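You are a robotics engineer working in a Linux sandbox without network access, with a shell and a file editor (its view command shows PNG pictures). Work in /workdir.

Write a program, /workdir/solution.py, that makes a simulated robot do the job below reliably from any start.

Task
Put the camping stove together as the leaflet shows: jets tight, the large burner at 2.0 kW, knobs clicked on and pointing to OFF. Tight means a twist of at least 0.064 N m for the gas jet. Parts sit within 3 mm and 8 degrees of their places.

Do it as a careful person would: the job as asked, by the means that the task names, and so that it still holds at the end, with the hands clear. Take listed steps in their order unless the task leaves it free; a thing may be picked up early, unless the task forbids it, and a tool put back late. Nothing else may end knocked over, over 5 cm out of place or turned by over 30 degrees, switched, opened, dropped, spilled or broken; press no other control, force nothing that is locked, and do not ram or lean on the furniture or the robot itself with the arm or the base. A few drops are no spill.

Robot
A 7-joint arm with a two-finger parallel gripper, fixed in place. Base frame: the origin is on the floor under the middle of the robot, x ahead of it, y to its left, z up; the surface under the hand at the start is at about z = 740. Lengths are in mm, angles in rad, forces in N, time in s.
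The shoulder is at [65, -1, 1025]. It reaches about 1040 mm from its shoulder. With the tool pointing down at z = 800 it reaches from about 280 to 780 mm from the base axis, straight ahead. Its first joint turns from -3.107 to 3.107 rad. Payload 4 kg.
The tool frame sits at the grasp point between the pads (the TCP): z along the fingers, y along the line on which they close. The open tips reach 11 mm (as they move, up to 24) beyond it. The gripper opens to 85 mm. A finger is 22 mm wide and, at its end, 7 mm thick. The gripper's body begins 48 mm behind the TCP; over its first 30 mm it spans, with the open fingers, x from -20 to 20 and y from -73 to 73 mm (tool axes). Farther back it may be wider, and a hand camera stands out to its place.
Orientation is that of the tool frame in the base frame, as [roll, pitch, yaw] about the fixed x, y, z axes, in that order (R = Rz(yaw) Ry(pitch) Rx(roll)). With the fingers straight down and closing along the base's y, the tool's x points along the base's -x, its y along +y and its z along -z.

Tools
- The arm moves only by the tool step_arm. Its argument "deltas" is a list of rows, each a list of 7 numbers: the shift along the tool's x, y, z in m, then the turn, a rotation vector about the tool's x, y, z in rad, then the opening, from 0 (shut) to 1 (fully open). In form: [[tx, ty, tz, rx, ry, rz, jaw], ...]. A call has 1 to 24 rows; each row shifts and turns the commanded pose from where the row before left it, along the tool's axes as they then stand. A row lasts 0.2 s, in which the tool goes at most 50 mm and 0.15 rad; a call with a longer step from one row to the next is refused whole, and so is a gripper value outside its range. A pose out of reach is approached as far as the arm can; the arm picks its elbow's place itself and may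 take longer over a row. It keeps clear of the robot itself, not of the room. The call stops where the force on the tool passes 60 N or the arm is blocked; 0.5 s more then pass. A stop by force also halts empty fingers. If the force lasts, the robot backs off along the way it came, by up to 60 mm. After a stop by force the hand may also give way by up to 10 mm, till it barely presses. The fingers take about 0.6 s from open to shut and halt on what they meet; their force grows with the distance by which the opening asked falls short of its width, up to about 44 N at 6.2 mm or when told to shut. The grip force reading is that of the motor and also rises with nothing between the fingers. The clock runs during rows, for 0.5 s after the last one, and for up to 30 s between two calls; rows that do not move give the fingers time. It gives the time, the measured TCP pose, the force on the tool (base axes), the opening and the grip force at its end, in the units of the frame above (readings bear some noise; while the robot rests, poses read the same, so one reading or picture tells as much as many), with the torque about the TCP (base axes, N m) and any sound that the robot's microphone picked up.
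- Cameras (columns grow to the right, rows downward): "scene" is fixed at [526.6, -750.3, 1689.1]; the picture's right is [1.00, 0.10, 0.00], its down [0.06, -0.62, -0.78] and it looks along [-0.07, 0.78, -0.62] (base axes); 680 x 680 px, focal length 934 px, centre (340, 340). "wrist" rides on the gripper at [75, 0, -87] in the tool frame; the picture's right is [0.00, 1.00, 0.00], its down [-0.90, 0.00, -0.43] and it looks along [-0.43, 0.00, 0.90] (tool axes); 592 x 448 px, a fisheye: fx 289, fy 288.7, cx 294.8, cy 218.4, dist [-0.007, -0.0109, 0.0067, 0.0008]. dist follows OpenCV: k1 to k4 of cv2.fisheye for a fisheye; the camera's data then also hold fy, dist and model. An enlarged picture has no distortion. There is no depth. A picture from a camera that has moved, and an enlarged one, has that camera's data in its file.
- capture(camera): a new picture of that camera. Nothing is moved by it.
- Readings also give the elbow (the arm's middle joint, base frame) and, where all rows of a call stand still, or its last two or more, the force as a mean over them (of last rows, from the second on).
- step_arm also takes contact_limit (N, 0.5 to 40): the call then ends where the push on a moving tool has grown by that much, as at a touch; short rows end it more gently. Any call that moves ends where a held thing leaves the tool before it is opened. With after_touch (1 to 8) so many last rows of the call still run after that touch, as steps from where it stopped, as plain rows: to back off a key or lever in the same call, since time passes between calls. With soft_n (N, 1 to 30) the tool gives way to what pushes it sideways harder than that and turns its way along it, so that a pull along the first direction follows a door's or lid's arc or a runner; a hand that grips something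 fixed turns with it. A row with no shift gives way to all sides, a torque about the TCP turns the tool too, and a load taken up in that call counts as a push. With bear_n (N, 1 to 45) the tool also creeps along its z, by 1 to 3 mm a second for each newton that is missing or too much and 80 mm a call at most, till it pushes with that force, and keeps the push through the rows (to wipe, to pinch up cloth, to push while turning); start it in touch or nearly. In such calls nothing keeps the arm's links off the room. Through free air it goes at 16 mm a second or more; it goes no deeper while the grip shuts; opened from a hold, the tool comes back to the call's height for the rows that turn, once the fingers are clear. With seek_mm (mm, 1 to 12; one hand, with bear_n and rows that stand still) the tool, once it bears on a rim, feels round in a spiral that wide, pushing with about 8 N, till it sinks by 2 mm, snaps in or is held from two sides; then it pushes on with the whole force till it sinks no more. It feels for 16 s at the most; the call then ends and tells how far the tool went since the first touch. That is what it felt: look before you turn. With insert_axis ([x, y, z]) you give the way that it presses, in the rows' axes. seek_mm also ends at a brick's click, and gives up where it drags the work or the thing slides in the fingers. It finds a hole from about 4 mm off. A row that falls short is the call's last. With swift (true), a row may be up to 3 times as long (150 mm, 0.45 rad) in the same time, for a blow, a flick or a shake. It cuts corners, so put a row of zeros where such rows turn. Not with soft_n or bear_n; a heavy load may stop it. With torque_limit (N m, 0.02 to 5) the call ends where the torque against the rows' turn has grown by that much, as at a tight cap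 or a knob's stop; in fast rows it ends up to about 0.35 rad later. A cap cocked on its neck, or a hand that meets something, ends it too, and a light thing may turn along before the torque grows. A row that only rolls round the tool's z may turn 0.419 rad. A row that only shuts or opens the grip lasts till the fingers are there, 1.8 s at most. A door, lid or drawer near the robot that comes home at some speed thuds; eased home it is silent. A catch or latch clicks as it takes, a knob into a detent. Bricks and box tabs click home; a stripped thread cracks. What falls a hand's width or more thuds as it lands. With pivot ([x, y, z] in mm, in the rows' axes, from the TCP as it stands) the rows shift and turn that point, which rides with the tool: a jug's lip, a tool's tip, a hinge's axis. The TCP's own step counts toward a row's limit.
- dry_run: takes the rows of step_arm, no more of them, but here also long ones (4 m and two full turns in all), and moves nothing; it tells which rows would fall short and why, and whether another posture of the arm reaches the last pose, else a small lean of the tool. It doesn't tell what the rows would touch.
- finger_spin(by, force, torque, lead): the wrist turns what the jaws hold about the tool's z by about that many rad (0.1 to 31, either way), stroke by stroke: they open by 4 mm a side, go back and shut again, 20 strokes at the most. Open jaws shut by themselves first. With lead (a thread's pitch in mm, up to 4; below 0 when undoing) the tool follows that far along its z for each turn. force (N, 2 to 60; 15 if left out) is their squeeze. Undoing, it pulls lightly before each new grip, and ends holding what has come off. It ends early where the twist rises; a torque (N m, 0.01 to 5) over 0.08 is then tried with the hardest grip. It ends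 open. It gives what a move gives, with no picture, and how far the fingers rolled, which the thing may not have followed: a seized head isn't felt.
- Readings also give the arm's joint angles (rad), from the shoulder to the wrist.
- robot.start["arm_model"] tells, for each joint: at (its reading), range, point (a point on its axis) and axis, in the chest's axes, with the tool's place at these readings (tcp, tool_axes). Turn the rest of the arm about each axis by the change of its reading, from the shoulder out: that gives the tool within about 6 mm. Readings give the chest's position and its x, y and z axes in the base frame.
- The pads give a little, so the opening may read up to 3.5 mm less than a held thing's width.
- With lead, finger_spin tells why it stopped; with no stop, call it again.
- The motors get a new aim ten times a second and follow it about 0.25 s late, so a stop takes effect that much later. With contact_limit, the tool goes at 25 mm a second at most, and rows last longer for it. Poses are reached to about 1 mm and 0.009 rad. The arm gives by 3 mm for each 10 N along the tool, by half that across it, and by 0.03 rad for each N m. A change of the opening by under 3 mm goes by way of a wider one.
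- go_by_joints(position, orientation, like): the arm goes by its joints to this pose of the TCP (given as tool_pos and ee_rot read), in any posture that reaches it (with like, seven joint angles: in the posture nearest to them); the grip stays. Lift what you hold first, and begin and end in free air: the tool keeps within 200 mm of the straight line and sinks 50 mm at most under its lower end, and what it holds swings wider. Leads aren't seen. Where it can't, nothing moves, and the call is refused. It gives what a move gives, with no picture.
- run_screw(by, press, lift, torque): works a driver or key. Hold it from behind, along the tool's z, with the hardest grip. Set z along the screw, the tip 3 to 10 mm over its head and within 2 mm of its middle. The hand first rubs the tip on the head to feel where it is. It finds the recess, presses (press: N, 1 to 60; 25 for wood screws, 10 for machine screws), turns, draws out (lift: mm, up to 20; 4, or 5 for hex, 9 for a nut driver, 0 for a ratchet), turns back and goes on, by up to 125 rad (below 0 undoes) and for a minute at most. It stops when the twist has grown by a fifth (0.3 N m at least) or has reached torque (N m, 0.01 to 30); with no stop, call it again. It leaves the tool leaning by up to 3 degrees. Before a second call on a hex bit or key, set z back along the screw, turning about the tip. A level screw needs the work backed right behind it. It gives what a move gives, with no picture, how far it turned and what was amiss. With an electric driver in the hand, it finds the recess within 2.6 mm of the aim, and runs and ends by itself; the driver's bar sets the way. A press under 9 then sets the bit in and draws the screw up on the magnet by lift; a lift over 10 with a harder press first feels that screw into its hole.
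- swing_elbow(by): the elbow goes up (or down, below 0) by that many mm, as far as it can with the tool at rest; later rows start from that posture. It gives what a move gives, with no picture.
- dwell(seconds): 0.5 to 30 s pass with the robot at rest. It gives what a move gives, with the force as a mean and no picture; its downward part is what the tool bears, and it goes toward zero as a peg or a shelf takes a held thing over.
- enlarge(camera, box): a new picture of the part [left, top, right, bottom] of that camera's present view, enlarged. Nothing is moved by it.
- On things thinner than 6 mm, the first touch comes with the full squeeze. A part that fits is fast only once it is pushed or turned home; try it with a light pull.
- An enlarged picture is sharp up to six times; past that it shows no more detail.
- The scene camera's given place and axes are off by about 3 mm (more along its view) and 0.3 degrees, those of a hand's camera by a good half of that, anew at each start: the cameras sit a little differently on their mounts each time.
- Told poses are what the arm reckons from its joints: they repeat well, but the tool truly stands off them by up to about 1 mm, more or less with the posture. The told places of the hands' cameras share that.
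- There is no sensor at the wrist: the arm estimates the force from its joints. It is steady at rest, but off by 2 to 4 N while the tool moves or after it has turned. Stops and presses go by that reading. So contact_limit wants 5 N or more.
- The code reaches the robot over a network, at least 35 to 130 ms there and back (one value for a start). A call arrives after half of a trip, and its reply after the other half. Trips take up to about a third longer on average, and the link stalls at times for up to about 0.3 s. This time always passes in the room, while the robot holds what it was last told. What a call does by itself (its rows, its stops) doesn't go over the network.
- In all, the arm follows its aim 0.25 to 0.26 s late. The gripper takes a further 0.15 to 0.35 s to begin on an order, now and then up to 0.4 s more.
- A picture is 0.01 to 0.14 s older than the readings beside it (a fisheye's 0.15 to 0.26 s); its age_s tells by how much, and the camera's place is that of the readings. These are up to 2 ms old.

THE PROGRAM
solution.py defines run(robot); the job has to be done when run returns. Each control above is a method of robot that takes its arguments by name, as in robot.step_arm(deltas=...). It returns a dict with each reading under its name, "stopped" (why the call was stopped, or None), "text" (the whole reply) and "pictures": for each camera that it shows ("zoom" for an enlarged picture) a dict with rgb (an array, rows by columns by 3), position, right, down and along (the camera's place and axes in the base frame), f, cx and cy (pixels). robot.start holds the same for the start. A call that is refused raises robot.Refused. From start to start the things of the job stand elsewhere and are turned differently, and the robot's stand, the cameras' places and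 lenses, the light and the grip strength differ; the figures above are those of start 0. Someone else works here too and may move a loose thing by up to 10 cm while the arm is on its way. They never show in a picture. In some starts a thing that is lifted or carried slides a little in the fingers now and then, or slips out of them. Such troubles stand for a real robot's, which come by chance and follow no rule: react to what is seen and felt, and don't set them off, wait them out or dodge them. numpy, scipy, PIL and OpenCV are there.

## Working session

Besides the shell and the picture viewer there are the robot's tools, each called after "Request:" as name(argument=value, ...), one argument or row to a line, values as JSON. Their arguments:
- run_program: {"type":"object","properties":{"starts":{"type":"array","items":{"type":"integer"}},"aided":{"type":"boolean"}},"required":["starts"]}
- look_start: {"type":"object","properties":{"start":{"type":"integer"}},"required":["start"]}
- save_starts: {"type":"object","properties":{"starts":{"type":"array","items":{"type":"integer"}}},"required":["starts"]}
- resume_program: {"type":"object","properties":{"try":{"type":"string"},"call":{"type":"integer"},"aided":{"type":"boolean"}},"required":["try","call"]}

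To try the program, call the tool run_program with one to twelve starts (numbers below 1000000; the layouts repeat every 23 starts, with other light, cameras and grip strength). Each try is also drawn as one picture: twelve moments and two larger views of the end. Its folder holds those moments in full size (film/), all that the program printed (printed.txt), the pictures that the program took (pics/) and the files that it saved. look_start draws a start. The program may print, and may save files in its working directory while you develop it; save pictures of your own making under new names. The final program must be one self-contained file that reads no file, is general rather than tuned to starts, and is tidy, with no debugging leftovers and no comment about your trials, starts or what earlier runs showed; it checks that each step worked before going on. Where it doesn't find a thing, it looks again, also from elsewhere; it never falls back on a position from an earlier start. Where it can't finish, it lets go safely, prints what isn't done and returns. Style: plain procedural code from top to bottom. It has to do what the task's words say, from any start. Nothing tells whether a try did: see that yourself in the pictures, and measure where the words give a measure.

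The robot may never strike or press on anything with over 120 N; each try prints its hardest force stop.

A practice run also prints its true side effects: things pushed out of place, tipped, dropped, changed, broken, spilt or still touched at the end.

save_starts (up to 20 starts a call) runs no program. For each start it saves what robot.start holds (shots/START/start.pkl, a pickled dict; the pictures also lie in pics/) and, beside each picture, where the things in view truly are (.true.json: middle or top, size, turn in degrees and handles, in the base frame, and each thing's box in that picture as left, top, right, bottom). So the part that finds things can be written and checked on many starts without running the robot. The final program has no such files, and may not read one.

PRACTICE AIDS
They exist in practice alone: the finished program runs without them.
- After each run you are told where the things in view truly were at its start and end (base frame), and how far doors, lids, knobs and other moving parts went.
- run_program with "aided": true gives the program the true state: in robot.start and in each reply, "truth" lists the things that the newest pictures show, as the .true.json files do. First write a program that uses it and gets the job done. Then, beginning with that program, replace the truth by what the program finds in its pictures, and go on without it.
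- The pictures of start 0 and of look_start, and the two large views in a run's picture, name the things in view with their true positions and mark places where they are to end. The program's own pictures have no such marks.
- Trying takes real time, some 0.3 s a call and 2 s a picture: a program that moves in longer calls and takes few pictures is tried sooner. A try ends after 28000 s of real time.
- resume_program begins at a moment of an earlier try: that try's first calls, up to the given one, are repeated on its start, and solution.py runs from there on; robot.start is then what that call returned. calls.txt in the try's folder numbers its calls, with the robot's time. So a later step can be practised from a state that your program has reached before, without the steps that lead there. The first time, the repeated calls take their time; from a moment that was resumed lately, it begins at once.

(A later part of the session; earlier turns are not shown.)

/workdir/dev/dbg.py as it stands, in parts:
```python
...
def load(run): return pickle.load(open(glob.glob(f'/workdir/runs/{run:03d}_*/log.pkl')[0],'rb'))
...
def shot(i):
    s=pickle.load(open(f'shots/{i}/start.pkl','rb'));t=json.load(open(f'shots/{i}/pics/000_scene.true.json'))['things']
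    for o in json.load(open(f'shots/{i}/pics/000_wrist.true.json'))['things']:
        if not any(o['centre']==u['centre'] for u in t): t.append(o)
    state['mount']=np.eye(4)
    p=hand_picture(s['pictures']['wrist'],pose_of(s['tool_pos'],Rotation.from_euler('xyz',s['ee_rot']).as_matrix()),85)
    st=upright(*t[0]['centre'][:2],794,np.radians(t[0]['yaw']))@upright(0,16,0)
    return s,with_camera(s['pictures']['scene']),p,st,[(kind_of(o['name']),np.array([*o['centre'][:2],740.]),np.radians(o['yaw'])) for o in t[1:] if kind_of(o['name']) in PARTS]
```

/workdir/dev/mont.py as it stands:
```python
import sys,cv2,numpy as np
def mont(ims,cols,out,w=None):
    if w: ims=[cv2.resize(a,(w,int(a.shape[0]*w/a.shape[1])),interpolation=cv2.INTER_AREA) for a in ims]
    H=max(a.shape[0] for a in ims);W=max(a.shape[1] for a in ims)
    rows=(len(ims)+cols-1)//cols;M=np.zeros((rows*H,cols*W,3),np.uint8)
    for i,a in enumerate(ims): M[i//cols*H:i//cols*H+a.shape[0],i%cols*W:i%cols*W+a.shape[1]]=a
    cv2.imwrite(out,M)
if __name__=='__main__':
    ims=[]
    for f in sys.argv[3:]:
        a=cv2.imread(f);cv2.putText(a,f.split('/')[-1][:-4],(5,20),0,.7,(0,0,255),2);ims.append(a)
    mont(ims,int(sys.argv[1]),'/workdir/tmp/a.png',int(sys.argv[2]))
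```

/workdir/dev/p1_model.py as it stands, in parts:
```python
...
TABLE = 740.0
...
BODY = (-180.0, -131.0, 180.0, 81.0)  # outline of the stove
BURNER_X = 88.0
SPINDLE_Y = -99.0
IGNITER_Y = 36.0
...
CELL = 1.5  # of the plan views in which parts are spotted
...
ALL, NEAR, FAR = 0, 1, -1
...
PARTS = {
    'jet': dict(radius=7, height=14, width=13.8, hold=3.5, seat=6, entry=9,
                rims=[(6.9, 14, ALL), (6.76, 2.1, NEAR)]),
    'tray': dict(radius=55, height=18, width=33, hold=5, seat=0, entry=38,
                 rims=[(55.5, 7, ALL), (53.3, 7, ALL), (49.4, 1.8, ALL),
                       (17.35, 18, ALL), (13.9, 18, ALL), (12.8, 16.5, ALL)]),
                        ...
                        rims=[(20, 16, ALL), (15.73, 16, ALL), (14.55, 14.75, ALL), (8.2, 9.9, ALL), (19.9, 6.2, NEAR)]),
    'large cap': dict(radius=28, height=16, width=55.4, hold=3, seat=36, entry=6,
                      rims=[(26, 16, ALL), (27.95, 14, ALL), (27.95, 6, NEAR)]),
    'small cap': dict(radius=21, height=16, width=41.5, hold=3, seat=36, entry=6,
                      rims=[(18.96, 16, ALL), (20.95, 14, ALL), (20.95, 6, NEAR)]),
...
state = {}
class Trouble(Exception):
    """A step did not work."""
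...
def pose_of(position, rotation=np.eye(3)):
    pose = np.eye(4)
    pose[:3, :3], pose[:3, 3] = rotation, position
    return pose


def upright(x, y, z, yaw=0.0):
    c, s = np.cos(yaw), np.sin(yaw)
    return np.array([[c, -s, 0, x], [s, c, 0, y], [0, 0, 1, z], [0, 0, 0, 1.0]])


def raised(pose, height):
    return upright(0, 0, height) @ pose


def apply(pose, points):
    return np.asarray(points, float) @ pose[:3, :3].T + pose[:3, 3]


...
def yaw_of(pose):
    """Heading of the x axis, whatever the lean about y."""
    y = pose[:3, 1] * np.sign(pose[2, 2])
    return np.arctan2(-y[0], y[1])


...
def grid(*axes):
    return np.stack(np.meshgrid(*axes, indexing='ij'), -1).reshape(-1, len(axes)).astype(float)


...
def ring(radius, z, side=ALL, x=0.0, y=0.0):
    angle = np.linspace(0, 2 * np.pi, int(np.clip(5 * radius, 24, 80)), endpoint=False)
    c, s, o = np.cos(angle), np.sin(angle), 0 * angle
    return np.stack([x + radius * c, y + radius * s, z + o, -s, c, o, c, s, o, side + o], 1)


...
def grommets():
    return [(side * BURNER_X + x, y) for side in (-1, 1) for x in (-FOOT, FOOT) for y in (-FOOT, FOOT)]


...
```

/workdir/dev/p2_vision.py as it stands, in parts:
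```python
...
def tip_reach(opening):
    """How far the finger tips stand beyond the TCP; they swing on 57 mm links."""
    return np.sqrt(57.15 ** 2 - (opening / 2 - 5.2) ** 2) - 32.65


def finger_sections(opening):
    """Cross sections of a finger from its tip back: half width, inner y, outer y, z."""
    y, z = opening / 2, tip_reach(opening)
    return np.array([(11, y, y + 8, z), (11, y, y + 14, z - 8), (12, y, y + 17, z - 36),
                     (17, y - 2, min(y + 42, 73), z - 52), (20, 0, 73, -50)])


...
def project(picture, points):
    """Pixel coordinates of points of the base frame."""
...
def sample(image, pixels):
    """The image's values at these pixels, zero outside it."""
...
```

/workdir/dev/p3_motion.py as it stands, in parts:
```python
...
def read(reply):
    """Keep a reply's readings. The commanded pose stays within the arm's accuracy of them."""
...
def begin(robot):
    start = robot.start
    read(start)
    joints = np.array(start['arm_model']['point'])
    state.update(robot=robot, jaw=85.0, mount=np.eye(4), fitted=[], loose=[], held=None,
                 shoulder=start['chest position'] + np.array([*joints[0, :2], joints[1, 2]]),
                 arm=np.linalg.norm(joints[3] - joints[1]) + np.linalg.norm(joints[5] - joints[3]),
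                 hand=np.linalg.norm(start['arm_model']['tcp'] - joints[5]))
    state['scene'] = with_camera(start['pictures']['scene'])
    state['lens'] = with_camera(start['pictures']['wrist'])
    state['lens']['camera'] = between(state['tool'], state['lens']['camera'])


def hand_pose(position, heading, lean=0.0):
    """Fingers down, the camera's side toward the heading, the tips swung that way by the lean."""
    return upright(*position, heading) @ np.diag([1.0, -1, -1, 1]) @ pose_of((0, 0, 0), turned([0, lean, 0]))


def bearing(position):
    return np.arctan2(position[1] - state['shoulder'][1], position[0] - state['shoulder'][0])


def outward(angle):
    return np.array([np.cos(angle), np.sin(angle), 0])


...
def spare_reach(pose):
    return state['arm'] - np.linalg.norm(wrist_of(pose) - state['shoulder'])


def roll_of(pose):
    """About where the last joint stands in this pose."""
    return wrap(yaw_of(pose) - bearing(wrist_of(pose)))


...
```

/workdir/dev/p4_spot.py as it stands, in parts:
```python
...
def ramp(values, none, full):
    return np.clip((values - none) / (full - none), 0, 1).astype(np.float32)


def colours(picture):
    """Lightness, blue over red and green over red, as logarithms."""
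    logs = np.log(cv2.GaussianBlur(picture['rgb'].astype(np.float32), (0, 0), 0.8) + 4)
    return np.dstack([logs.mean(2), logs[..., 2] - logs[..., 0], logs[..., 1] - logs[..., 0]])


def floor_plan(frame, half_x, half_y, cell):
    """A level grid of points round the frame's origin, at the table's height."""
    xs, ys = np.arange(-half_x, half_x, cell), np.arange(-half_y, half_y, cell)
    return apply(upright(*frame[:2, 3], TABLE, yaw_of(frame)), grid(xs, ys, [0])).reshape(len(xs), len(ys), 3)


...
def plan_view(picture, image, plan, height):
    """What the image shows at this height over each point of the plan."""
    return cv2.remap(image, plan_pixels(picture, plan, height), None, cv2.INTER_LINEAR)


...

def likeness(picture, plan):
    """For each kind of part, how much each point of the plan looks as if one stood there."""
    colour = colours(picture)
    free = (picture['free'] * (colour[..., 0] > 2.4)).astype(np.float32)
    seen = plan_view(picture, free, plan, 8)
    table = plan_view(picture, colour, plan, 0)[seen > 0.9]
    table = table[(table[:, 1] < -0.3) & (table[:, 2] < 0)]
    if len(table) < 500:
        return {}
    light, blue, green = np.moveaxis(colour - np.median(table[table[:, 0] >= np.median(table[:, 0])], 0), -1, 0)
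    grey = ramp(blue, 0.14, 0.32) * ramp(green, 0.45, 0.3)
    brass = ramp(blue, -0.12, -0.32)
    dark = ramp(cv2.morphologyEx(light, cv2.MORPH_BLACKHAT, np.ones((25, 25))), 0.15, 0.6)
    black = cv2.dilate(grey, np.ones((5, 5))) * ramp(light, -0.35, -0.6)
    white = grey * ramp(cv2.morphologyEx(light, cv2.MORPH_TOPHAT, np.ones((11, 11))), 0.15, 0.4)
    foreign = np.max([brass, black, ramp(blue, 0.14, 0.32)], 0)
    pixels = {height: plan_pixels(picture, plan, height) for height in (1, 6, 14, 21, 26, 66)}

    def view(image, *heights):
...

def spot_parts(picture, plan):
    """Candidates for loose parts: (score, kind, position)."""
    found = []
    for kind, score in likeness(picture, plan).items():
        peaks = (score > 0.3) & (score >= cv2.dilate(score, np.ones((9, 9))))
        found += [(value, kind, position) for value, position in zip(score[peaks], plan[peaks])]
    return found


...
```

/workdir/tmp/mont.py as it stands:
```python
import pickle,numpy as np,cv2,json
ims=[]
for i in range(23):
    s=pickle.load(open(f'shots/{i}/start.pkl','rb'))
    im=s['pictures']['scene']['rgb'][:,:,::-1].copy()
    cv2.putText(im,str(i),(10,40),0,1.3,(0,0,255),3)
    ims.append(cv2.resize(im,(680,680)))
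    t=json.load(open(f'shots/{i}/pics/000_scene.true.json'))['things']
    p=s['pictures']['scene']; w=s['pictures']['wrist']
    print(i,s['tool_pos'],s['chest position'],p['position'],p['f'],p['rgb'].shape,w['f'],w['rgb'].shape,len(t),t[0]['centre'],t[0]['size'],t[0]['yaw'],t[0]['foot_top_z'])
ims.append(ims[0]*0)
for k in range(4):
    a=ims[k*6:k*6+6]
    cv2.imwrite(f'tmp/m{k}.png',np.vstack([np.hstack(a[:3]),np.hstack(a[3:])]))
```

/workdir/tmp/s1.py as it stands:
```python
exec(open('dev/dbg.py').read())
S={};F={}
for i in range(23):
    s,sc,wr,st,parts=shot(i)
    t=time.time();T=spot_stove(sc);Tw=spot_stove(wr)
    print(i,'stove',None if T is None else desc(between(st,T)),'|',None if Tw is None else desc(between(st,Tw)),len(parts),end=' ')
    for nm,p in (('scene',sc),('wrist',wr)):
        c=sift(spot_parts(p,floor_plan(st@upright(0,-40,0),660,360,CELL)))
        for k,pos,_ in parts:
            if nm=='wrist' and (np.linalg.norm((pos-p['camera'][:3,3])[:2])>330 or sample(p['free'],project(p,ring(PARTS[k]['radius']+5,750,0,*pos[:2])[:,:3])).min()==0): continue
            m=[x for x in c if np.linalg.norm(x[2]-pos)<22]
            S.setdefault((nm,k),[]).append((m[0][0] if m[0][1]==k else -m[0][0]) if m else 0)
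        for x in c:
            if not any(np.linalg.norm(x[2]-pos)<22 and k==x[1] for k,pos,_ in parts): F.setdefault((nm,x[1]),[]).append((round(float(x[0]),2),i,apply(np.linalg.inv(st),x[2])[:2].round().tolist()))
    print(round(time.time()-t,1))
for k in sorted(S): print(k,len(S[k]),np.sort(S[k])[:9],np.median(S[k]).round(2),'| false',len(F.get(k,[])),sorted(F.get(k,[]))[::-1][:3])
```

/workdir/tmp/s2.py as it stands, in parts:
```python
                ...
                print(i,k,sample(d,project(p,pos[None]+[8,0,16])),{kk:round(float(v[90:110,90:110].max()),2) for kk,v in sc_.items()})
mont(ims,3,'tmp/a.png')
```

```bash
cd /workdir && python3 - <<'EOF'
exec(open('dev/dbg.py').read())
L=load(9)
np.set_printoptions(precision=4)
for l in L[:14]: print(l['tool'][:3,3],Rotation.from_matrix(l['tool'][:3,:3]).as_euler('xyz'))
EOF
head -c 2500 runs/004_start0/printed.txt; echo; head -c 1800 runs/005_start0/printed.txt; echo; head -c 3500 runs/007_start0/printed.txt
```

```text
[388.4 455.8 903.5] [3.1412 0.003  2.845 ]
[332.1 455.5 894.2] [-3.14  -0.499  1.026]
[388.3 398.8 893.9] [-3.14   0.15   0.882]
[388.2 455.2 904.3] [-3.14   0.    -0.957]
[443.9 385.9 863.7] [ 3.14  -0.199 -0.21 ]
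[319.5 510.2 863.9] [-3.141 -0.201  2.101]
[262.8 454.2 844.1] [-3.141 -0.004  1.15 ]
[387.6 329.8 844. ] [3.14  0.    2.789]
[479.1  15.7 839.1] [-3.14   0.002  0.035]
[479.1  15.7 839.1] [-3.14   0.002  0.035]
[550.3  26.3 801.2] [ 3.138  0.    -1.262]
[543.4  17.  801. ] [-3.14   0.15   0.037]
[550.2   8.4 801. ] [-3.138  0.001  1.332]
[600.8  87.3 839. ] [-3.141  0.003  0.159]
2.62 times; it has an f, cx and cy of its own {'position': array([ 526.6, -750.3, 1689.1]), 'right': array([0.9954, 0.0955, 0.    ]), 'down': array([ 0.0596, -0.6215, -0.7812]), 'along': array([-0.0746,  0.7776, -0.6243]), 'f': 2443.1, 'cx': 65.4, 'cy': 719.2, 'age_s': 0.021, 'rgb': (680, 680, 3)}
5.91 times; it has an f, cx and cy of its own {'position': array([ 526.6, -750.3, 1689.1]), 'right': array([0.9954, 0.0955, 0.    ]), 'down': array([ 0.0596, -0.6215, -0.7812]), 'along': array([-0.0746,  0.7776, -0.6243]), 'f': 5523.6, 'cx': -29.6, 'cy': 1596.5, 'age_s': 0.045, 'rgb': (680, 680, 3)}
5.91 times; it has an f, cx and cy of its own {'position': array([ 526.6, -750.3, 1689.1]), 'right': array([0.9954, 0.0955, 0.    ]), 'down': array([ 0.0596, -0.6215, -0.7812]), 'along': array([-0.0746,  0.7776, -0.6243]), 'f': 5523.6, 'cx': -532.2, 'cy': 1360.0, 'age_s': 0.035, 'rgb': (680, 680, 3)}
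5.91 times; it has an f, cx and cy of its own {'position': array([ 526.6, -750.3, 1689.1]), 'right': array([0.9954, 0.0955, 0.    ]), 'down': array([ 0.0596, -0.6215, -0.7812]), 'along': array([-0.0746,  0.7776, -0.6243]), 'f': 5523.6, 'cx': 88.7, 'cy': 1182.6, 'age_s': 0.049, 'rgb': (680, 680, 3)}
5.91 times; it has an f, cx and cy of its own {'position': array([ 526.6, -750.3, 1689.1]), 'right': array([0.9954, 0.0955, 0.    ]), 'down': array([ 0.0596, -0.6215, -0.7812]), 'along': array([-0.0746,  0.7776, -0.6243]), 'f': 5523.6, 'cx': -325.2, 'cy': 857.4, 'age_s': 0.029, 'rgb': (680, 680, 3)}
5.23 times; it has an f, cx and cy of its own {'position': array([ 526.6, -750.3, 1689.1]), 'right': array([0.9954, 0.0955, 0.    ]), 'down': array([ 0.0596, -0.6215, -0.7812]), 'along': array([-0.0746,  0.7776, -0.6243]), 'f': 4886.3, 'cx': 706.2, 'cy': 575.4, 'age_s': 0.043, 'rgb': (680, 680, 3)}
5.23 times; it has an f, cx and cy of its own {'position': array([ 526.6, -750.3, 1689.1]), 'right': array([0.9954, 0.0955, 0.    ]), 'down': array([ 0.0596, -0.6215, -0.7812]), 'along': array([-0.0746,  0.7776, -0.6243]), 'f': 4886.3, 'cx': 104.6, 'cy': 366.2, 'age_s': 0.043, 'rgb': (680, 680, 3)}
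7.56 times; it has an f, cx and cy of its own {'position': array([ 526.6, -750.3, 1689.1]), 'right': array([0.9954, 0.0955, 0.    ]), 'down': array([ 0.0596, -0.6215, -0.7812]), 'along': array([-0.0746,  0.7776, -0.6243]), 'f': 7058.0, 'cx': 868.9, 'cy': -188.9, 'age_s': 0.033, 'rgb': (680, 680, 3)}

[{'name': 'stove body', 'centre': [390.0, 450.0, 786.0], 'size': [360.0, 232.0, 92.0], 'yaw': -44.0, 'tilt': 0, 'foot_top_z': [740.0, 832.0]}, {'name': 'drip tray', 'centre': [74.0, 555.0, 749.0], 'size': [108.0, 108.0, 18.0], 'yaw': -12.0, 'tilt': 0, 'foot_top_z': [740.0, 758.0]}]
clock: 1.8
tool_pos: [389.9, 450.1, 999.5]
ee_rot: [-3.138, -0.005, 2.346]
wrist_force: [1.4, -0.4, -0.4]
ft_torque: [0.16, 0.15, 0.04]
opening: 85.2
gripper_force: 0.1
joint angles: [1.0, 0.632, 0.134, 1.115, -0.087, 1.401, 1.47]
elbow: [199.1, 206.9, 1363.9]
joints allow a turn about the tool's z of: [5.061, -1.745]
chest position: [-0.1, -0.0, 1024.8]
chest axes: [[1.0, -0.0001, 0.0001], [0.0001, 1.0, 0.0], [-0.0001, 0.0, 1.0]] dict_keys(['stopped', 'text', 'clock', 'tool_pos', 'ee_rot', 'wrist_force', 'ft_torque', 'opening', 'gripper_force', 'joint angles', 'elbow', "joints allow a turn about the tool's z of", 'chest position', 'chest axes', 'truth', 'pictures']) [] 1.556929588317871
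taken dict_keys(['stopped', 'text', 'taken', 'truth', 'pictures']) 1.8637709617614746
2.01 times; it has an f, cx and cy of its own {'position': array([ 339.3,  503.3, 1086.2]), 'right': array([ 0.7131,  0.701 , -0.0009]), 'down': array([ 0.6342, -0.6445,  0.4271]), 'along': array([ 0.2988, -0.305 , -0.9042]), 'f': 582.2, 'cx': 295.6, 'cy': 439.4, 'age_s': 0.207, 'rgb': (592, 592, 3)} 1.568554401397705
still t 2.7 [389.9, 449.6, 999.4] [3.141, -0.003, 2.349] F [1.4, -0.8, 0.0] T [0.17, 0.16, 0.21] o 85.2 0.1 j [1.002, 0.628, 0.134, 1.122, -0.084, 1.395, 1.471] None
still t 3.5 [389.9, 449.6, 999.5] [3.141, -0.003, 2.349] F [1.5, -1.0, 0.1] T [0.18, 0.18, 0.19] o 85.2 0.0 j [1.002, 0.628, 0.134, 1.122, -0.084, 1.395, 1.471] None
[np.float64(74.0), np.float64(555.0), 820.4] 3.045576449898964
drip tray t 7.8 [73
above t 6.7 [249.6, 330.1, 775.2] [3.141, 0.002, 0.803] F [-2.3, -1.3, -2.7] Tz 0.0 o 0.0 35.3 ['mean force: [-2.17, -1.26, -2.87]']
STOP stopped in row 14: the force on the tool changed by as much as was asked; the commanded pose now lies on the row's line, as far along as the tool got
table t 10.1 [250.0, 329.5, 764.3] [3.141, 0.002, 0.803] F [-0.7, -0.6, 1.5] Tz 0.04 o 0.0 35.4 ["stopped in row 14: the force on the tool changed by as much as was asked; the commanded pose now lies on the row's line, as far along as the tool got"]
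table t 11.1 [250.1, 329.6, 764.3] [3.141, 0.002, 0.803] F [-0.6, -0.5, 1.3] Tz 0.04 o 0.0 35.1 ['mean force: [-0.65, -0.52, 1.33]']
at t 14.3 [280.4, 285.0, 767.2] [-3.141, 0.004, 0.804] F [0.4, 0.9, 1.9] Tz 0.07 o 38.0 0.0 []
grip t 15.5 [280.5, 285.1, 767.4] [-3.141, 0.004, 0.804] F [0.1, 0.9, 1.8] Tz 0.05 o 13.7 44.3 ['mean force: [0.08, 0.93, 1.8]']
lift t 16.6 [281.0, 284.6, 870.1] [-3.141, 0.002, 0.803] F [1.2, 0.8, 0.3] Tz -0.02 o 13.7 44.2 []
hover t 20.5 [337.6, 522.8, 845.4] [-3.14, 0.0, 0.803] F [0.6, 0.4, -0.3] Tz -0.04 o 13.7 43.5 ['mean force: [0.7, 0.27, -0.23]']
   truth [([337.0, 523.0, 825.0], -87.0, 0), ([310.0, 227.0, 747.0], -103.0, 0)]
STOP stopped in row 14: the force on the tool changed by as much as was asked; the commanded pose now lies on the row's line, as far along as the tool got
touch t 23.9 [337.6, 522.6, 835.6] [-3.14, 0.0, 0.803] F [-0.3, -0.1, 2.3] Tz 0.05 o 13.7 43.2 ["stopped in row 14: the force on the tool changed by as much as was asked; the commanded pose now lies on the row's line, as far along as the tool got"]
touch t 24.9 [337.7, 522.8, 835.6] [-3.14, 0.0, 0.803] F [-0.4, 0.2, 1.8] Tz 0.04 o 13.7 44.0 ['mean force: [-0.34, 0.09, 1.99]']
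   truth [([338.0, 523.0, 815.0], -87.0, 0), ([310.0, 227.0, 747.0], -103.0, 0)]
spin t 56.7 [337.3, 521.5, 835.0] [-3.14, 0.0, 0.808] F [-0.2, 0.4, -0.3] Tz -0.01 o 21.6 0.0 ['mean force: [-0.26, 0.61, -0.59]', 'fingers rolled: 6.283', 'strokes: 4']
31.72821569442749 ['mean force', 'fingers rolled', 'strokes']
   truth [([337.0, 521.0, 809.0], -88.0, 0), ([310.0, 227.0, 747.0], -103.0, 0)]
spin t 125.7 [337.2, 521.5, 833.2] [-3.141, 0.021, -1.029] F [-0.9, -0.5, -0.2] Tz -0.04 o 21.2 0.1 ['mean force: [-0.89, -0.4, -0.04]', 'fingers rolled: 14.87', 'strokes: 7']
81.05883979797363 ['mean force', 'fingers rolled', 'strokes']
   truth [([336.0, 521.0, 807.0], 106.0, 0), ([310.0, 227.0, 747.0], -103.0, 0)]
   truth [([336.0, 521.0, 807.0], 106.0, 0), ([310.0, 227.0, 747.0], -103.0, 0)]
                                                                                                                                                                                                                                                                                                                                                                                                                                                                                                                                                                                                                                                                                                                                                                                                                                                                                                                                                                                                       
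```

```bash
cd /workdir && cat > tmp/s3.py <<'EOF'
exec(open('dev/dbg.py').read())
s=shot(0)[0];print(np.array(s['arm_model']['range']).T)
ims=[]
for i in range(23):
    s,sc,wr,st,parts=shot(i)
    t=json.load(open(f'shots/{i}/pics/000_scene.true.json'))
    if i==0: print(t.keys(),[o['name'] for o in t['things'][15:]])
    plan=floor_plan(st@upright(0,60,0),620,380,2.6)
    im=plan_view(sc,sc['rgb'],plan,0).transpose(1,0,2)[::-1,:,::-1].copy();cv2.putText(im,str(i),(5,25),0,.9,(255,255,0),2);ims.append(im)
mont(ims,4,'tmp/a.png')
EOF
python3 tmp/s3.py
```

```text
[[-3.05 -2.2  -3.05  0.03 -3.05 -2.04 -3.05]
 [ 3.05  2.2   3.05  2.53  3.05  2.04  3.05]]
dict_keys(['time_s', 'things']) []
```

View /workdir/tmp/a.png

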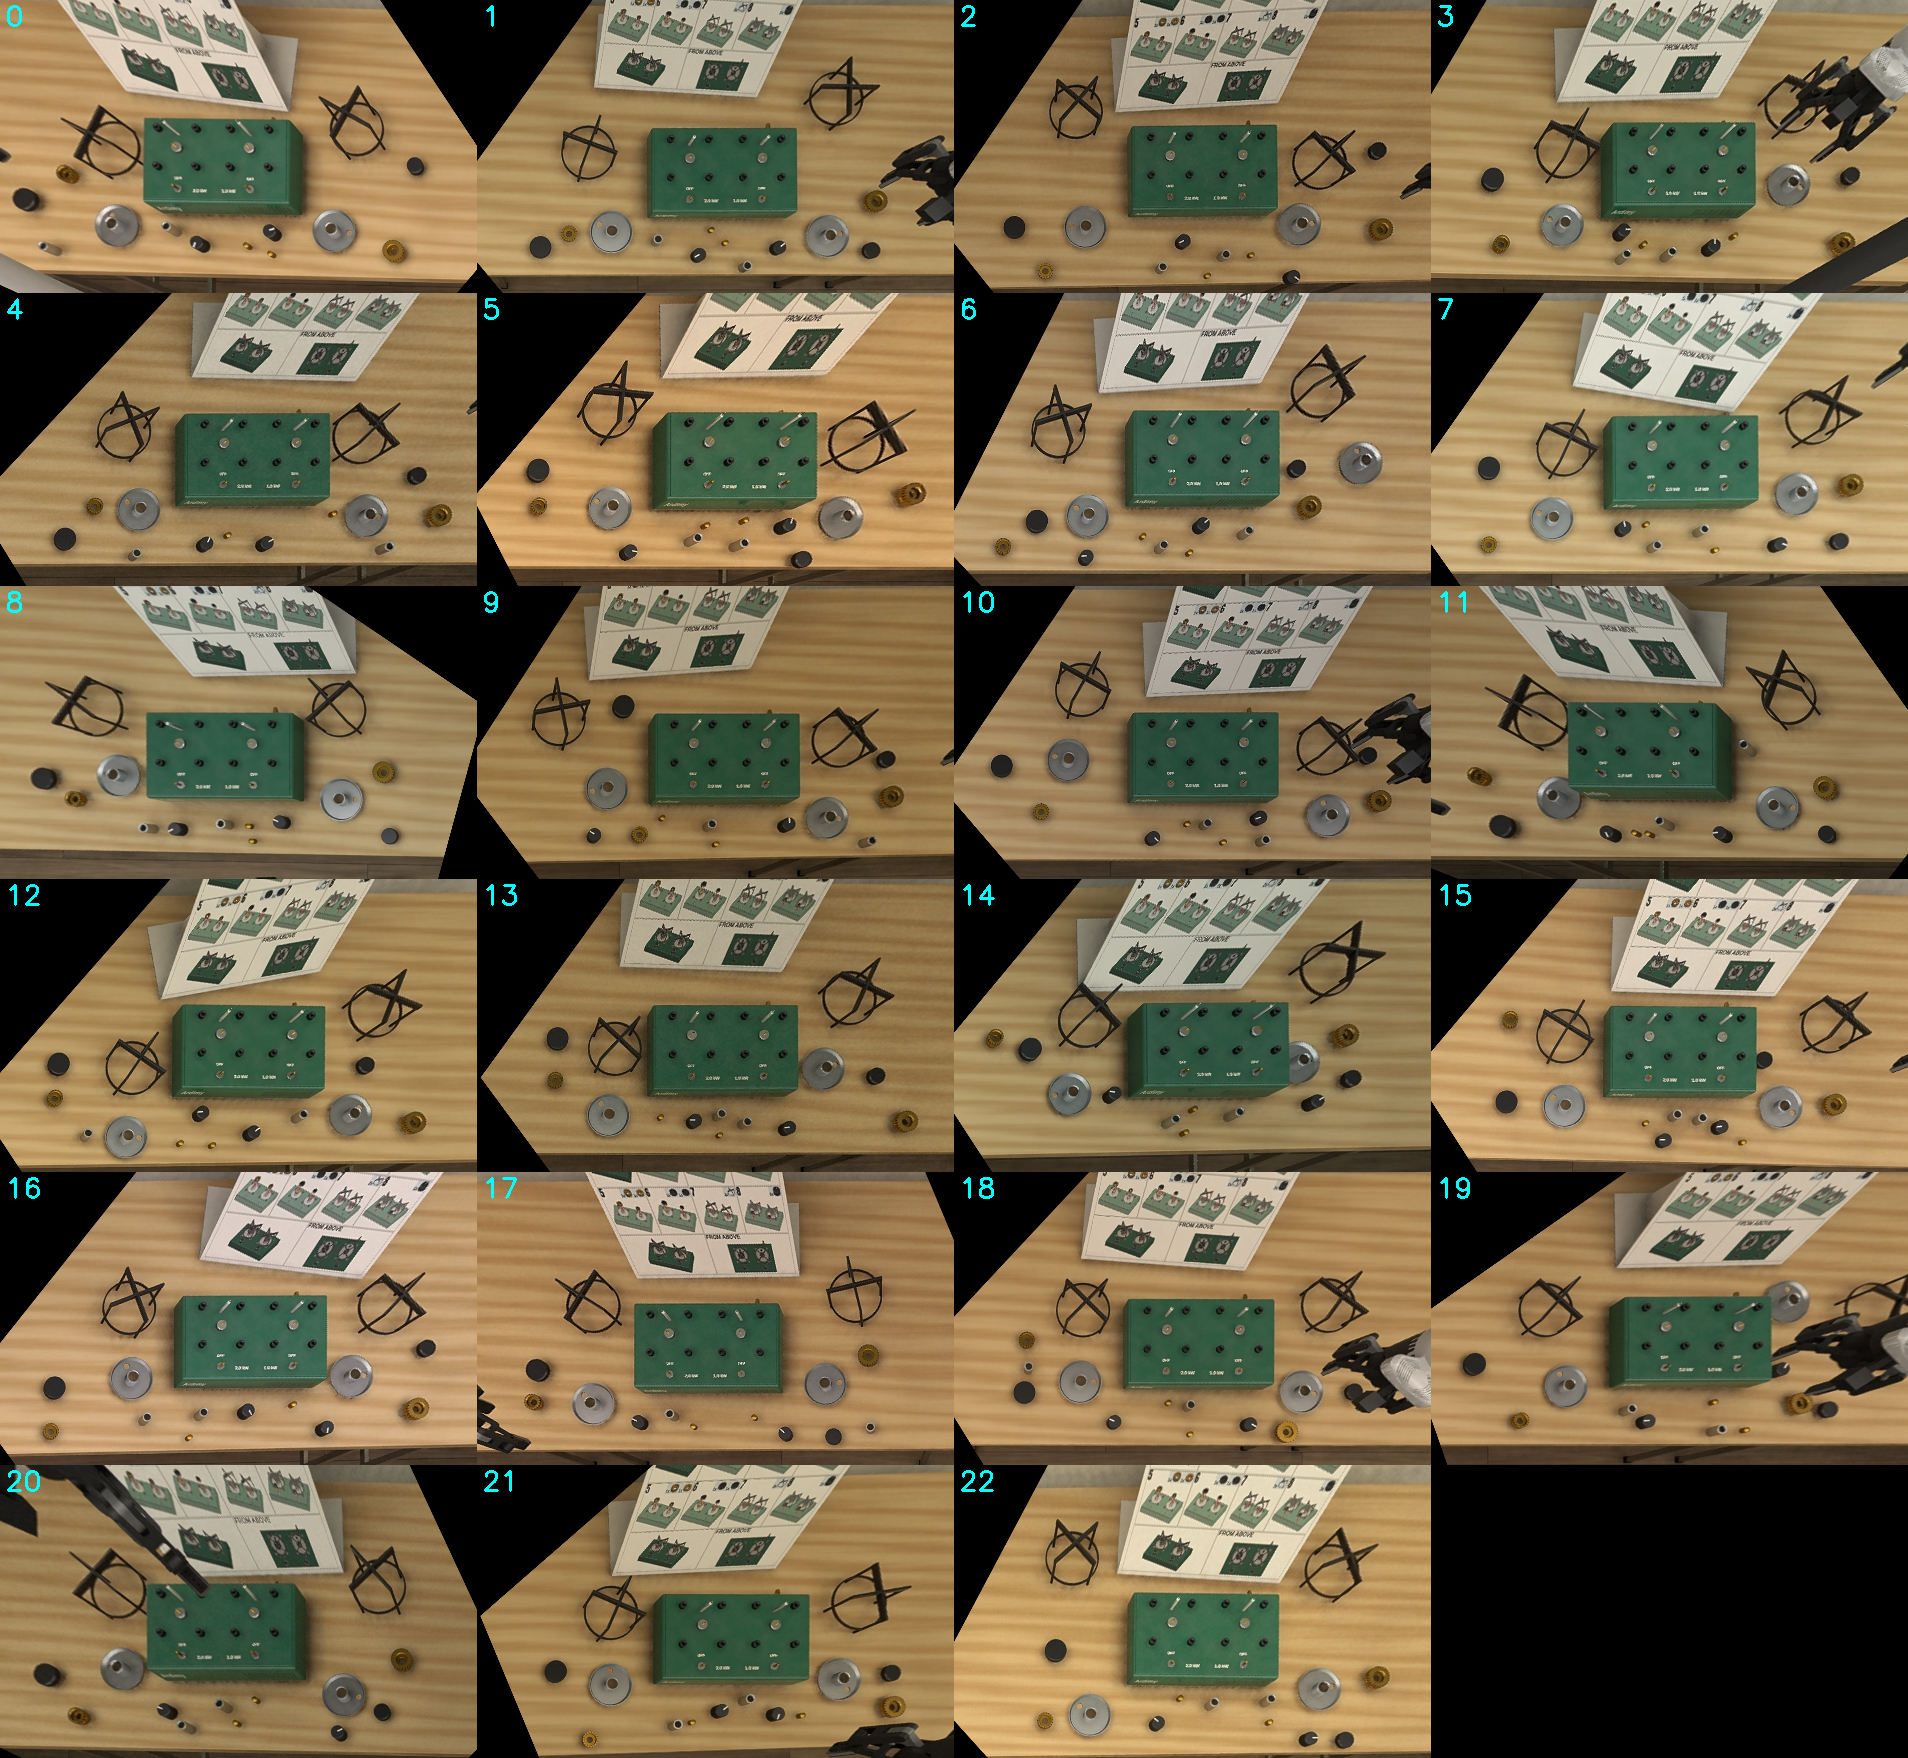

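```bash
cd /workdir
python3 - <<'EOF'
s=open('dev/p4_spot.py').read()
a=s.index("def likeness");b=s.index("    grey = ramp(blue")
s=s[:a]+'''def tints(picture, plan):
    """The picture's colours, less those of the bare table."""
    colour = colours(picture)
    table = plan_view(picture, colour, plan, 0)[plan_view(picture, picture['free'], plan, 0) > 0]
    table = table[(table[:, 1] < -0.3) & (table[:, 2] < 0)]
    if not len(table):
        raise Trouble('the table is not in view')
    return np.moveaxis(colour - np.median(table[table[:, 0] >= np.median(table[:, 0])], 0), -1, 0)


def likeness(picture, plan):
    """For each kind of part, how much each point of the plan looks as if one stood there."""
    light, blue, green = tints(picture, plan)
    free = (picture['free'] * (light > -2.4)).astype(np.float32)
    seen = plan_view(picture, free, plan, 8)
'''+s[b:]
a=s.index("def spot_parts")
s=s[:a]+'''def note_parts(picture, plan):
    """Bring the list of loose parts, (score, kind, position), up to date from a picture."""
    def trust(position):
        offset = position - picture['camera'][:3, 3]
        return 1 - 0.4 * ramp(np.linalg.norm(offset[:2]) / -offset[2], 0.6, 1.3)

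    def in_clear_view(kind, position):
        rim = ring(PARTS[kind]['radius'] + 6, position[2] + 10, ALL, *position[:2])[:, :3]
        on_plan = np.linalg.norm(plan[20:-20:4, 20:-20:4] - position, axis=2).min() < 4 * CELL
        return on_plan and trust(position) > 0.9 and sample(picture['free'], project(picture, rim)).mean() > 0.95

    candidates = [entry for entry in state['loose'] if not in_clear_view(*entry[1:])]
    for kind, score in likeness(picture, plan).items():
        peaks = (score > 0.4) & (score >= cv2.dilate(score, np.ones((9, 9))))
        candidates += [(value * trust(position), kind, position) for value, position in zip(score[peaks], plan[peaks])
                       if not over_stove(position)]
    state['loose'] = []
    for score, kind, position in sorted(candidates, key=lambda candidate: -candidate[0]):
        gaps = [np.linalg.norm(position - there) - PARTS[other]['radius'] for _, other, there in state['loose']]
        if score > 0.4 and min(gaps, default=np.inf) > PARTS[kind]['radius'] - 4:
            state['loose'].append((score, kind, position))


def over_stove(position):
    x, y, _ = apply(np.linalg.inv(state['stove']), position)
    return BODY[0] < x < BODY[2] and BODY[1] < y < BODY[3]


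def forget_part(position):
    state['loose'] = [entry for entry in state['loose'] if np.linalg.norm((entry[2] - position)[:2]) > 15]


def note_leaflet(pictures):
    """Whatever hides the table behind the stove in all pictures stands there, sloping back."""
    cell = 16.0
    plan = floor_plan(state['stove'] @ upright(0, BODY[3] + 160, 0), 420, 130, cell)
    table = floor_plan(state['stove'], 600, 200, 8.0)
    bare = [plan_view(picture, (tints(picture, table)[1] < 0.16) * picture['free'], plan, 0) for picture in pictures]
    hidden = cv2.morphologyEx(1 - np.max(bare, 0), cv2.MORPH_OPEN, np.ones((9, 3)))
    tops = TABLE + np.minimum(270, 2.8 * cell * np.cumsum(hidden, 1))
    state['leaflet'] = [(x, y, cell, top) for (x, y, _), top in zip(plan[hidden > 0], tops[hidden > 0])]


'''
open('dev/p4_spot.py','w').write(s)
EOF
cat > dev/p5_plan.py <<'EOF'
# ------------------------------------------------------------------ choosing a grip
# Obstacles are upright posts: x, y, radius, top.

def posts(pose, points, radius):
    return [(x, y, radius, z) for x, y, z in apply(pose, points)]


def part_posts(kind, pose):
    if kind == 'tray':
        return posts(pose, ring(54.5, 7)[:, :3], 1.5) + posts(pose, [(0, 0, PARTS[kind]['height'])], 17.5)
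    if kind == 'support':
        along, top = np.linspace(-66, 66, 27), [PARTS[kind]['height']]
        return posts(pose, np.vstack([ring(66, 24)[:, :3], grid(along, [0], top), grid([0], along, top)]), 3)
    return posts(pose, [(0, 0, PARTS[kind]['height'])], PARTS[kind]['radius'])


def obstacles():
    stove = state['stove']
    deck = grid(np.linspace(BODY[0] + 12, BODY[2] - 12, 25), np.linspace(BODY[1] + 12, BODY[3] - 12, 14), [0])
    found = posts(stove, deck, 14) + posts(stove, [(x, y, 8) for x, y in grommets()], 8.5)
    found += posts(stove, grid((-BURNER_X, BURNER_X), [IGNITER_Y], [38]), 3.5) + state['leaflet']
    for kind, _, pose in state['fitted']:
        found += part_posts(kind, stove @ pose)
    for _, kind, position in state['loose']:
        found.append((*position[:2], PARTS[kind]['radius'] + 2, position[2] + PARTS[kind]['height']))
    return np.array(found)


def hand_points(opening):
    """Points, in the tool frame, on the fingers, the gripper's body and what is mounted on it."""
    sections = finger_sections(opening)
    sections = np.vstack([np.linspace(a, b, 4) for a, b in zip(sections, sections[1:])])
    fingers = [grid((-x, 0, x), (-outer, -inner, inner, outer), [z]) for x, inner, outer, z in sections]
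    return np.vstack(fingers + [grid((-20, 20), np.linspace(-60, 60, 9), [-48]),
                                grid((-75, -40, 40, 70, 100), (-30, 0, 30), (-76, -130))])


def clearance(points, around):
    """The least distance of the points from the table and the posts; below 0 inside them."""
    low, high = points.min(0) - 12, points.max(0) + 12
    x, y, radius, top = around.T
    x, y, radius, top = around[(x + radius > low[0]) & (x - radius < high[0]) & (y + radius > low[1])
                               & (y - radius < high[1]) & (top > low[2])].T
    gaps = np.maximum(np.hypot(points[:, :1] - x, points[:, 1:2] - y) - radius, 2.5 * (points[:, 2:] - top))
    return min(gaps.min(initial=12), 4 * (points[:, 2].min() - TABLE))


def grip_pose(kind, heading, lean, aside=0.0):
    """The tool in the frame of the part that it holds, `aside` from the part's axis."""
    part, axes = PARTS[kind], hand_pose((0, 0, 0), heading, lean)
    edge = np.clip(14 * lean, -7, 7)  # leaning pads take the part near their lower corner
    tips = aside * outward(heading) + [0, 0, part['hold'] + (11 - abs(edge)) * abs(np.sin(lean))] + edge * axes[:3, 0]
    return pose_of(tips - tip_reach(part['width']) * axes[:3, 2], axes[:3, :3])


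def ease(tool, points, around, rise):
    """How well the hand gets down to this pose from `rise` over it; -inf if it cannot."""
    spare, roll = spare_reach(raised(tool, rise)), abs(roll_of(tool))
    if spare < 4 or roll > 2.65:
        return -np.inf
    room = clearance(apply(tool, points), around)
    return -np.inf if room < 0.8 else -12 / room - 0.06 * max(0, 20 - spare) - 0.12 * roll ** 2


def choose_grip(kind, pose, seat):
    """A grip with room and reach at the part and at its seat: the tool's poses at both, or None."""
    part, around = PARTS[kind], obstacles()
    headings = np.radians(np.arange(0, 360, 90 if kind == 'support' else 10))
    keyed = kind in ('tray', 'knob')
    taking, leaving = hand_points(part['width'] + TAKE_GAP), hand_points(part['width'] + LEAVE_GAP)
    best, choice = -np.inf, None
    for lean in sorted(np.arange(-0.36, 1.1, 0.06), key=abs):
        for aside in (-21 - 8 * abs(lean), -38, -54) if kind == 'support' else (0,):
            cost = 5 * abs(lean) + 4 * max(0, -lean) - 0.06 * aside
            if -cost - 1 < best:
                continue
            grips = [grip_pose(kind, heading, lean, aside) for heading in headings]
            here = np.array([ease(pose @ grip, taking, around, 30) for grip in grips])
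            there = np.array([ease(seat @ grip, leaving, around, part['entry'] + 10) for grip in grips])
            i, j = [np.argmax(here + there)] * 2 if keyed else (np.argmax(here), np.argmax(there))
            if here[i] + there[j] - cost > best:
                best, choice = here[i] + there[j] - cost, (pose @ grips[i], seat @ grips[j])
    return choice


def seat_of(kind, side):
    """Where a part belongs, in the stove's frame."""
    return upright(side * BURNER_X, SPINDLE_Y if kind == 'knob' else 0, PARTS[kind]['seat'],
                   np.pi / 4 if kind == 'support' else np.pi / 2)


EOF
sed -i 's/^CELL = 1.5 .*/&\nTAKE_GAP, LEAVE_GAP = 12.0, 7.0  # the fingers open this much wider than a part/' dev/p1_model.py
sed -i "s/fitted=\[\], loose=\[\], held=None,/fitted=[], loose=[], leaflet=[], held=None,/" dev/p3_motion.py
sed -i "s/width=55.4, hold=3,/width=55.4, hold=5,/; s/width=41.5, hold=3,/width=41.5, hold=5,/" dev/p1_model.py
cat > tmp/s4.py <<'EOF'
exec(open('dev/dbg.py').read())
class R: pass
JOBS=[(k,s) for k in('jet','tray','tube') for s in(-1,1)]+[('large crown',-1),('small crown',1),('large cap',-1),('small cap',1)]+[(k,s) for k in('support','knob') for s in(-1,1)]
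for i in range(23):
    s,sc,wr,st,parts=shot(i);r=R();r.start=s;begin(r);state['stove']=st
    state['loose']=[(1,k,p) for k,p,_ in parts];out=[];t=time.time()
    rmin=min(np.linalg.norm((p-state['shoulder'])[:2]) for _,p,_ in parts)
    for k,side in JOBS:
        c=sorted([x for x in parts if x[0]==k],key=lambda x:-side*apply(np.linalg.inv(st),x[1])[0])[0]
        forget_part(c[1]);pose=upright(*c[1],c[2]+(np.pi/4 if k=='support' else np.pi/2))
        g=choose_grip(k,pose,st@seat_of(k,side))
        if g is None: out.append(f'{k}{side} NONE')
        else:
            lean=np.arcsin(g[0][:3,2]@outward(yaw_of(g[0])));w=PARTS[k]['width'];ob=obstacles()
            c1,c2=clearance(apply(g[0],hand_points(w+TAKE_GAP)),ob),clearance(apply(g[1],hand_points(w+LEAVE_GAP)),ob)
            if abs(lean)>.2 or min(c1,c2)<5 or i==0 or (k=='jet' and abs(lean)>.01): out.append('%s%d L%.2f r%.1f,%.1f c%.0f,%.0f'%(k,side,lean,roll_of(g[0]),roll_of(g[1]),c1,c2))
        state['fitted'].append((k,side,seat_of(k,side)))
    print(i,round(rmin),state['shoulder'],'%.0fs'%(time.time()-t),' | '.join(out))
EOF
python3 tmp/s4.py
```

```text
0 338 [  60.     0.  1024.8] 5s jet-1 L0.00 r0.0,0.1 c12,12 | jet1 L0.00 r0.1,0.0 c12,12 | tray-1 L0.00 r-0.0,-0.1 c12,12 | tray1 L0.00 r-0.7,0.5 c12,12 | tube-1 L0.00 r-0.0,0.1 c12,8 | tube1 L0.00 r-0.3,0.0 c12,8 | large crown-1 L0.00 r-0.1,0.1 c12,12 | small crown1 L0.06 r0.6,0.0 c12,11 | large cap-1 L0.18 r-0.1,0.1 c12,5 | small cap1 L0.00 r-0.0,0.0 c12,4 | support-1 L0.00 r0.6,0.5 c12,10 | support1 L0.00 r-0.1,-0.8 c12,10 | knob-1 L0.00 r2.0,-0.7 c12,12 | knob1 L0.30 r-1.1,0.5 c6,10
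1 355 [  60.     0.  1024.8] 4s jet-1 L0.12 r-0.0,-0.0 c12,12 | large cap-1 L0.00 r0.0,-0.0 c12,4 | small cap1 L0.00 r-0.0,0.1 c12,4 | support1 L0.30 r0.3,-0.9 c12,10
2 359 [  60.1    0.  1024.7] 3s large cap-1 L0.24 r-0.1,-0.0 c12,5 | support-1 L0.60 r0.4,0.6 c12,10
3 397 [  60.1   -0.1 1024.9] 3s large cap-1 L0.30 r-0.1,0.1 c12,5 | small cap1 L0.00 r0.1,0.0 c12,4 | support1 L0.24 r-0.1,-0.9 c12,10 | knob-1 L0.96 r-1.9,0.7 c5,6
4 393 [  60.    0. 1025.] 2s large cap-1 L0.12 r0.1,-0.0 c12,5 | small cap1 L0.00 r0.0,0.1 c12,4 | support-1 L0.24 r-0.3,0.5 c12,10
5 430 [  59.9    0.  1024.7] 3s jet1 L0.06 r0.0,0.1 c10,12 | large cap-1 L0.30 r-0.0,-0.0 c12,5 | small cap1 L0.00 r-0.1,0.1 c12,4 | support-1 L0.42 r-0.6,0.7 c12,10
6 393 [  59.9    0.  1024.9] 3s large cap-1 L0.00 r0.1,0.1 c12,4 | small cap1 L0.00 r0.1,0.0 c12,4 | support-1 L0.30 r-0.3,0.6 c12,10 | support1 L0.42 r-0.9,-1.0 c12,10
7 341 [  60.3    0.  1024.8] 2s large cap-1 L0.24 r-0.1,0.1 c12,5 | small cap1 L0.00 r-0.0,-0.0 c12,4
8 329 [  60.1    0.1 1024.7] 3s large cap-1 L0.24 r-0.1,-0.0 c12,5 | small cap1 L0.00 r-0.0,-0.1 c12,4 | support-1 L0.24 r0.4,0.5 c12,10
9 386 [  60.1    0.  1024.9] 3s large cap-1 L0.30 r0.0,0.0 c12,5 | small cap1 L0.00 r-0.7,-0.0 c12,4 | support-1 L0.48 r-0.6,0.6 c12,10
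10 381 [  60.     0.  1024.8] 4s jet-1 L0.06 r0.7,-0.0 c6,12 | large cap-1 L0.24 r-0.1,-0.0 c12,5 | small cap1 L0.00 r-0.5,0.1 c12,4 | support-1 L0.48 r0.8,0.8 c12,10 | knob1 L1.02 r1.9,-1.3 c4,4
11 493 [  60.     0.  1024.5] 3s jet-1 L0.12 r0.8,-0.1 c12,12 | jet1 L0.06 r-0.5,-0.0 c12,12 | small crown1 L0.42 r0.0,-0.0 c12,12 | large cap-1 L0.12 r-0.0,-0.1 c12,5 | small cap1 L0.06 r-0.0,-0.0 c12,4 | support-1 L0.60 r0.8,0.7 c12,10 | support1 L0.42 r-0.1,1.0 c12,10
12 461 [  60.     0.1 1024.8] 3s small crown1 L0.30 r0.0,-0.0 c12,12 | large cap-1 L0.48 r-0.0,0.1 c12,5 | small cap1 L0.00 r0.0,-0.0 c12,4 | support1 L0.24 r-0.1,0.9 c12,10 | knob-1 L0.78 r0.9,-1.4 c6,4
13 341 [  60.2    0.1 1024.6] 2s small cap1 L0.00 r0.0,-0.0 c12,4
14 388 [  60.1    0.2 1024.9] 2s small crown1 L0.42 r0.0,0.1 c12,12 | large cap-1 L0.24 r0.8,-0.1 c12,5 | small cap1 L0.00 r-0.0,0.1 c12,4 | support1 L0.36 r0.2,-0.9 c12,10
15 400 [  60.    -0.4 1025. ] 3s small crown1 L0.96 r-1.2,0.0 c1,12 | large cap-1 L0.00 r0.0,-0.1 c12,4 | small cap1 L0.00 r-1.1,0.0 c12,4
16 398 [  60.     0.1 1024.9] 3s small cap1 L0.00 r0.5,-0.0 c12,4 | support-1 L0.24 r-0.2,0.6 c12,10
17 447 [  60.     0.1 1024.8] 3s small cap1 L0.00 r0.0,0.1 c12,4 | support-1 L0.42 r0.7,0.7 c12,10 | support1 L0.48 r0.8,-0.9 c12,10
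18 365 [  59.9    0.  1024.9] 2s large cap-1 L0.00 r0.0,-0.0 c12,4 | small cap1 L0.00 r-0.1,0.1 c12,4
19 368 [  60.1    0.1 1024.7] 3s large cap-1 L0.36 r-0.1,0.1 c12,5 | small cap1 L0.00 r0.0,-0.0 c12,4 | support-1 L0.24 r0.3,0.6 c12,10
20 355 [  59.9    0.1 1024.8] 2s small cap1 L0.00 r0.1,-0.1 c12,4 | support-1 L0.24 r0.4,0.5 c12,10
21 473 [  60.1    0.2 1024.6] 3s jet-1 L0.06 r0.7,0.0 c12,12 | large cap-1 L0.30 r0.0,0.0 c12,5 | small cap1 L0.00 r0.1,-0.1 c12,4 | support-1 L0.48 r0.8,0.6 c12,10
22 373 [  59.9    0.1 1024.7] 3s large cap-1 L0.12 r0.1,0.0 c12,5 | small cap1 L0.00 r-0.1,-0.0 c12,4 | support-1 L0.54 r0.3,0.7 c12,10 | support1 L0.24 r0.8,0.9 c12,10
```

```bash
cd /workdir && cat > tmp/s5.py <<'EOF'
exec(open('dev/dbg.py').read())
class R: pass
s,sc,wr,st,parts=shot(15);r=R();r.start=s;begin(r);state['stove']=st
for k,p,y in parts: print(k,apply(np.linalg.inv(st),p)[:2],end='; ')
print(apply(np.linalg.inv(st),state['shoulder']))
state['loose']=[(1,k,p) for k,p,_ in parts if k in('support','knob','large cap','small cap')]
p=[x[1] for x in parts if x[0]=='small crown'][0]
for lean in np.arange(.2,.9,.1):
    g=upright(*p)@grip_pose('small crown',bearing(p),lean);P=apply(g,hand_points(52))
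    print(lean,spare_reach(raised(g,30)),clearance(P,obstacles()),P[:,2].min())
EOF
python3 tmp/s5.py
```

```text
tray [-276.06 -151.92]; tube [   2.12 -177.99]; large crown [ 409.3  -147.61]; large cap [-425.13 -142.95]; support [-284.41   17.96]; tray [ 278.4  -151.69]; tube [  65.63 -186.17]; small crown [-415.85   64.81]; small cap [228.82 -34.14]; support [382.96  45.21]; jet [ -69.59 -194.42]; knob [ -25.13 -240.46]; jet [ 179.2  -243.31]; knob [ 118.32 -206.18]; [  77.95 -630.8   231.  ]
0.2 -58.21256509425302 12.0 744.9698533363245
0.30000000000000004 -26.788211575218384 7.054992802003937 744.9201478888932
0.4000000000000001 4.018203339717729 -2.7875425639220452 744.8512569584726
0.5000000000000001 33.81375522855342 -20.410634121417935 744.763868880467
0.6000000000000001 63.30954046663362 -20.883937479211312 744.6588568076655
0.7000000000000002 90.6912700373972 -20.930482711512568 744.5372699859868
0.8000000000000003 115.38985666267695 -20.800416015439417 744.4003232707621
```

```bash
cd /workdir && cat > tmp/s6.py <<'EOF'
exec(open('dev/dbg.py').read())
ims=[]
def ov(p,tool,k=1):
    im=cv2.resize(p['rgb'][...,::-1],None,fx=k,fy=k,interpolation=cv2.INTER_CUBIC);im=(255*(im/255)**.6).astype(np.uint8)
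    for u,v in (project(p,apply(tool,hand_points(85)))+.5)*k: cv2.circle(im,(int(u),int(v)),2,(0,0,255),-1)
    u,v=(project(p,apply(tool,(0,0,-70)))*k).astype(int);im=cv2.copyMakeBorder(im,400,400,400,400,0)
    return im[v+80:v+720,u+80:u+720]
for i in (0,11,21):
    s,sc,wr,st,parts=shot(i);ims.append(ov(sc,wr['tool'],4 if i<20 else 3))
mont(ims,3,'tmp/a.png')
EOF
python3 tmp/s6.py; ls runs/008_start0/film runs/009_start7
```

```text
runs/008_start0/film:
00_0s.png
01_11s.png
02_24s.png
03_126s.png
04_144s.png
05_165s.png
06_178s.png
07_199s.png
08_224s.png
09_249s.png
10_278s.png
11_303s.png

runs/009_start7:
calls.txt
film
film.png
log.pkl
pics
printed.txt
solution.py
```

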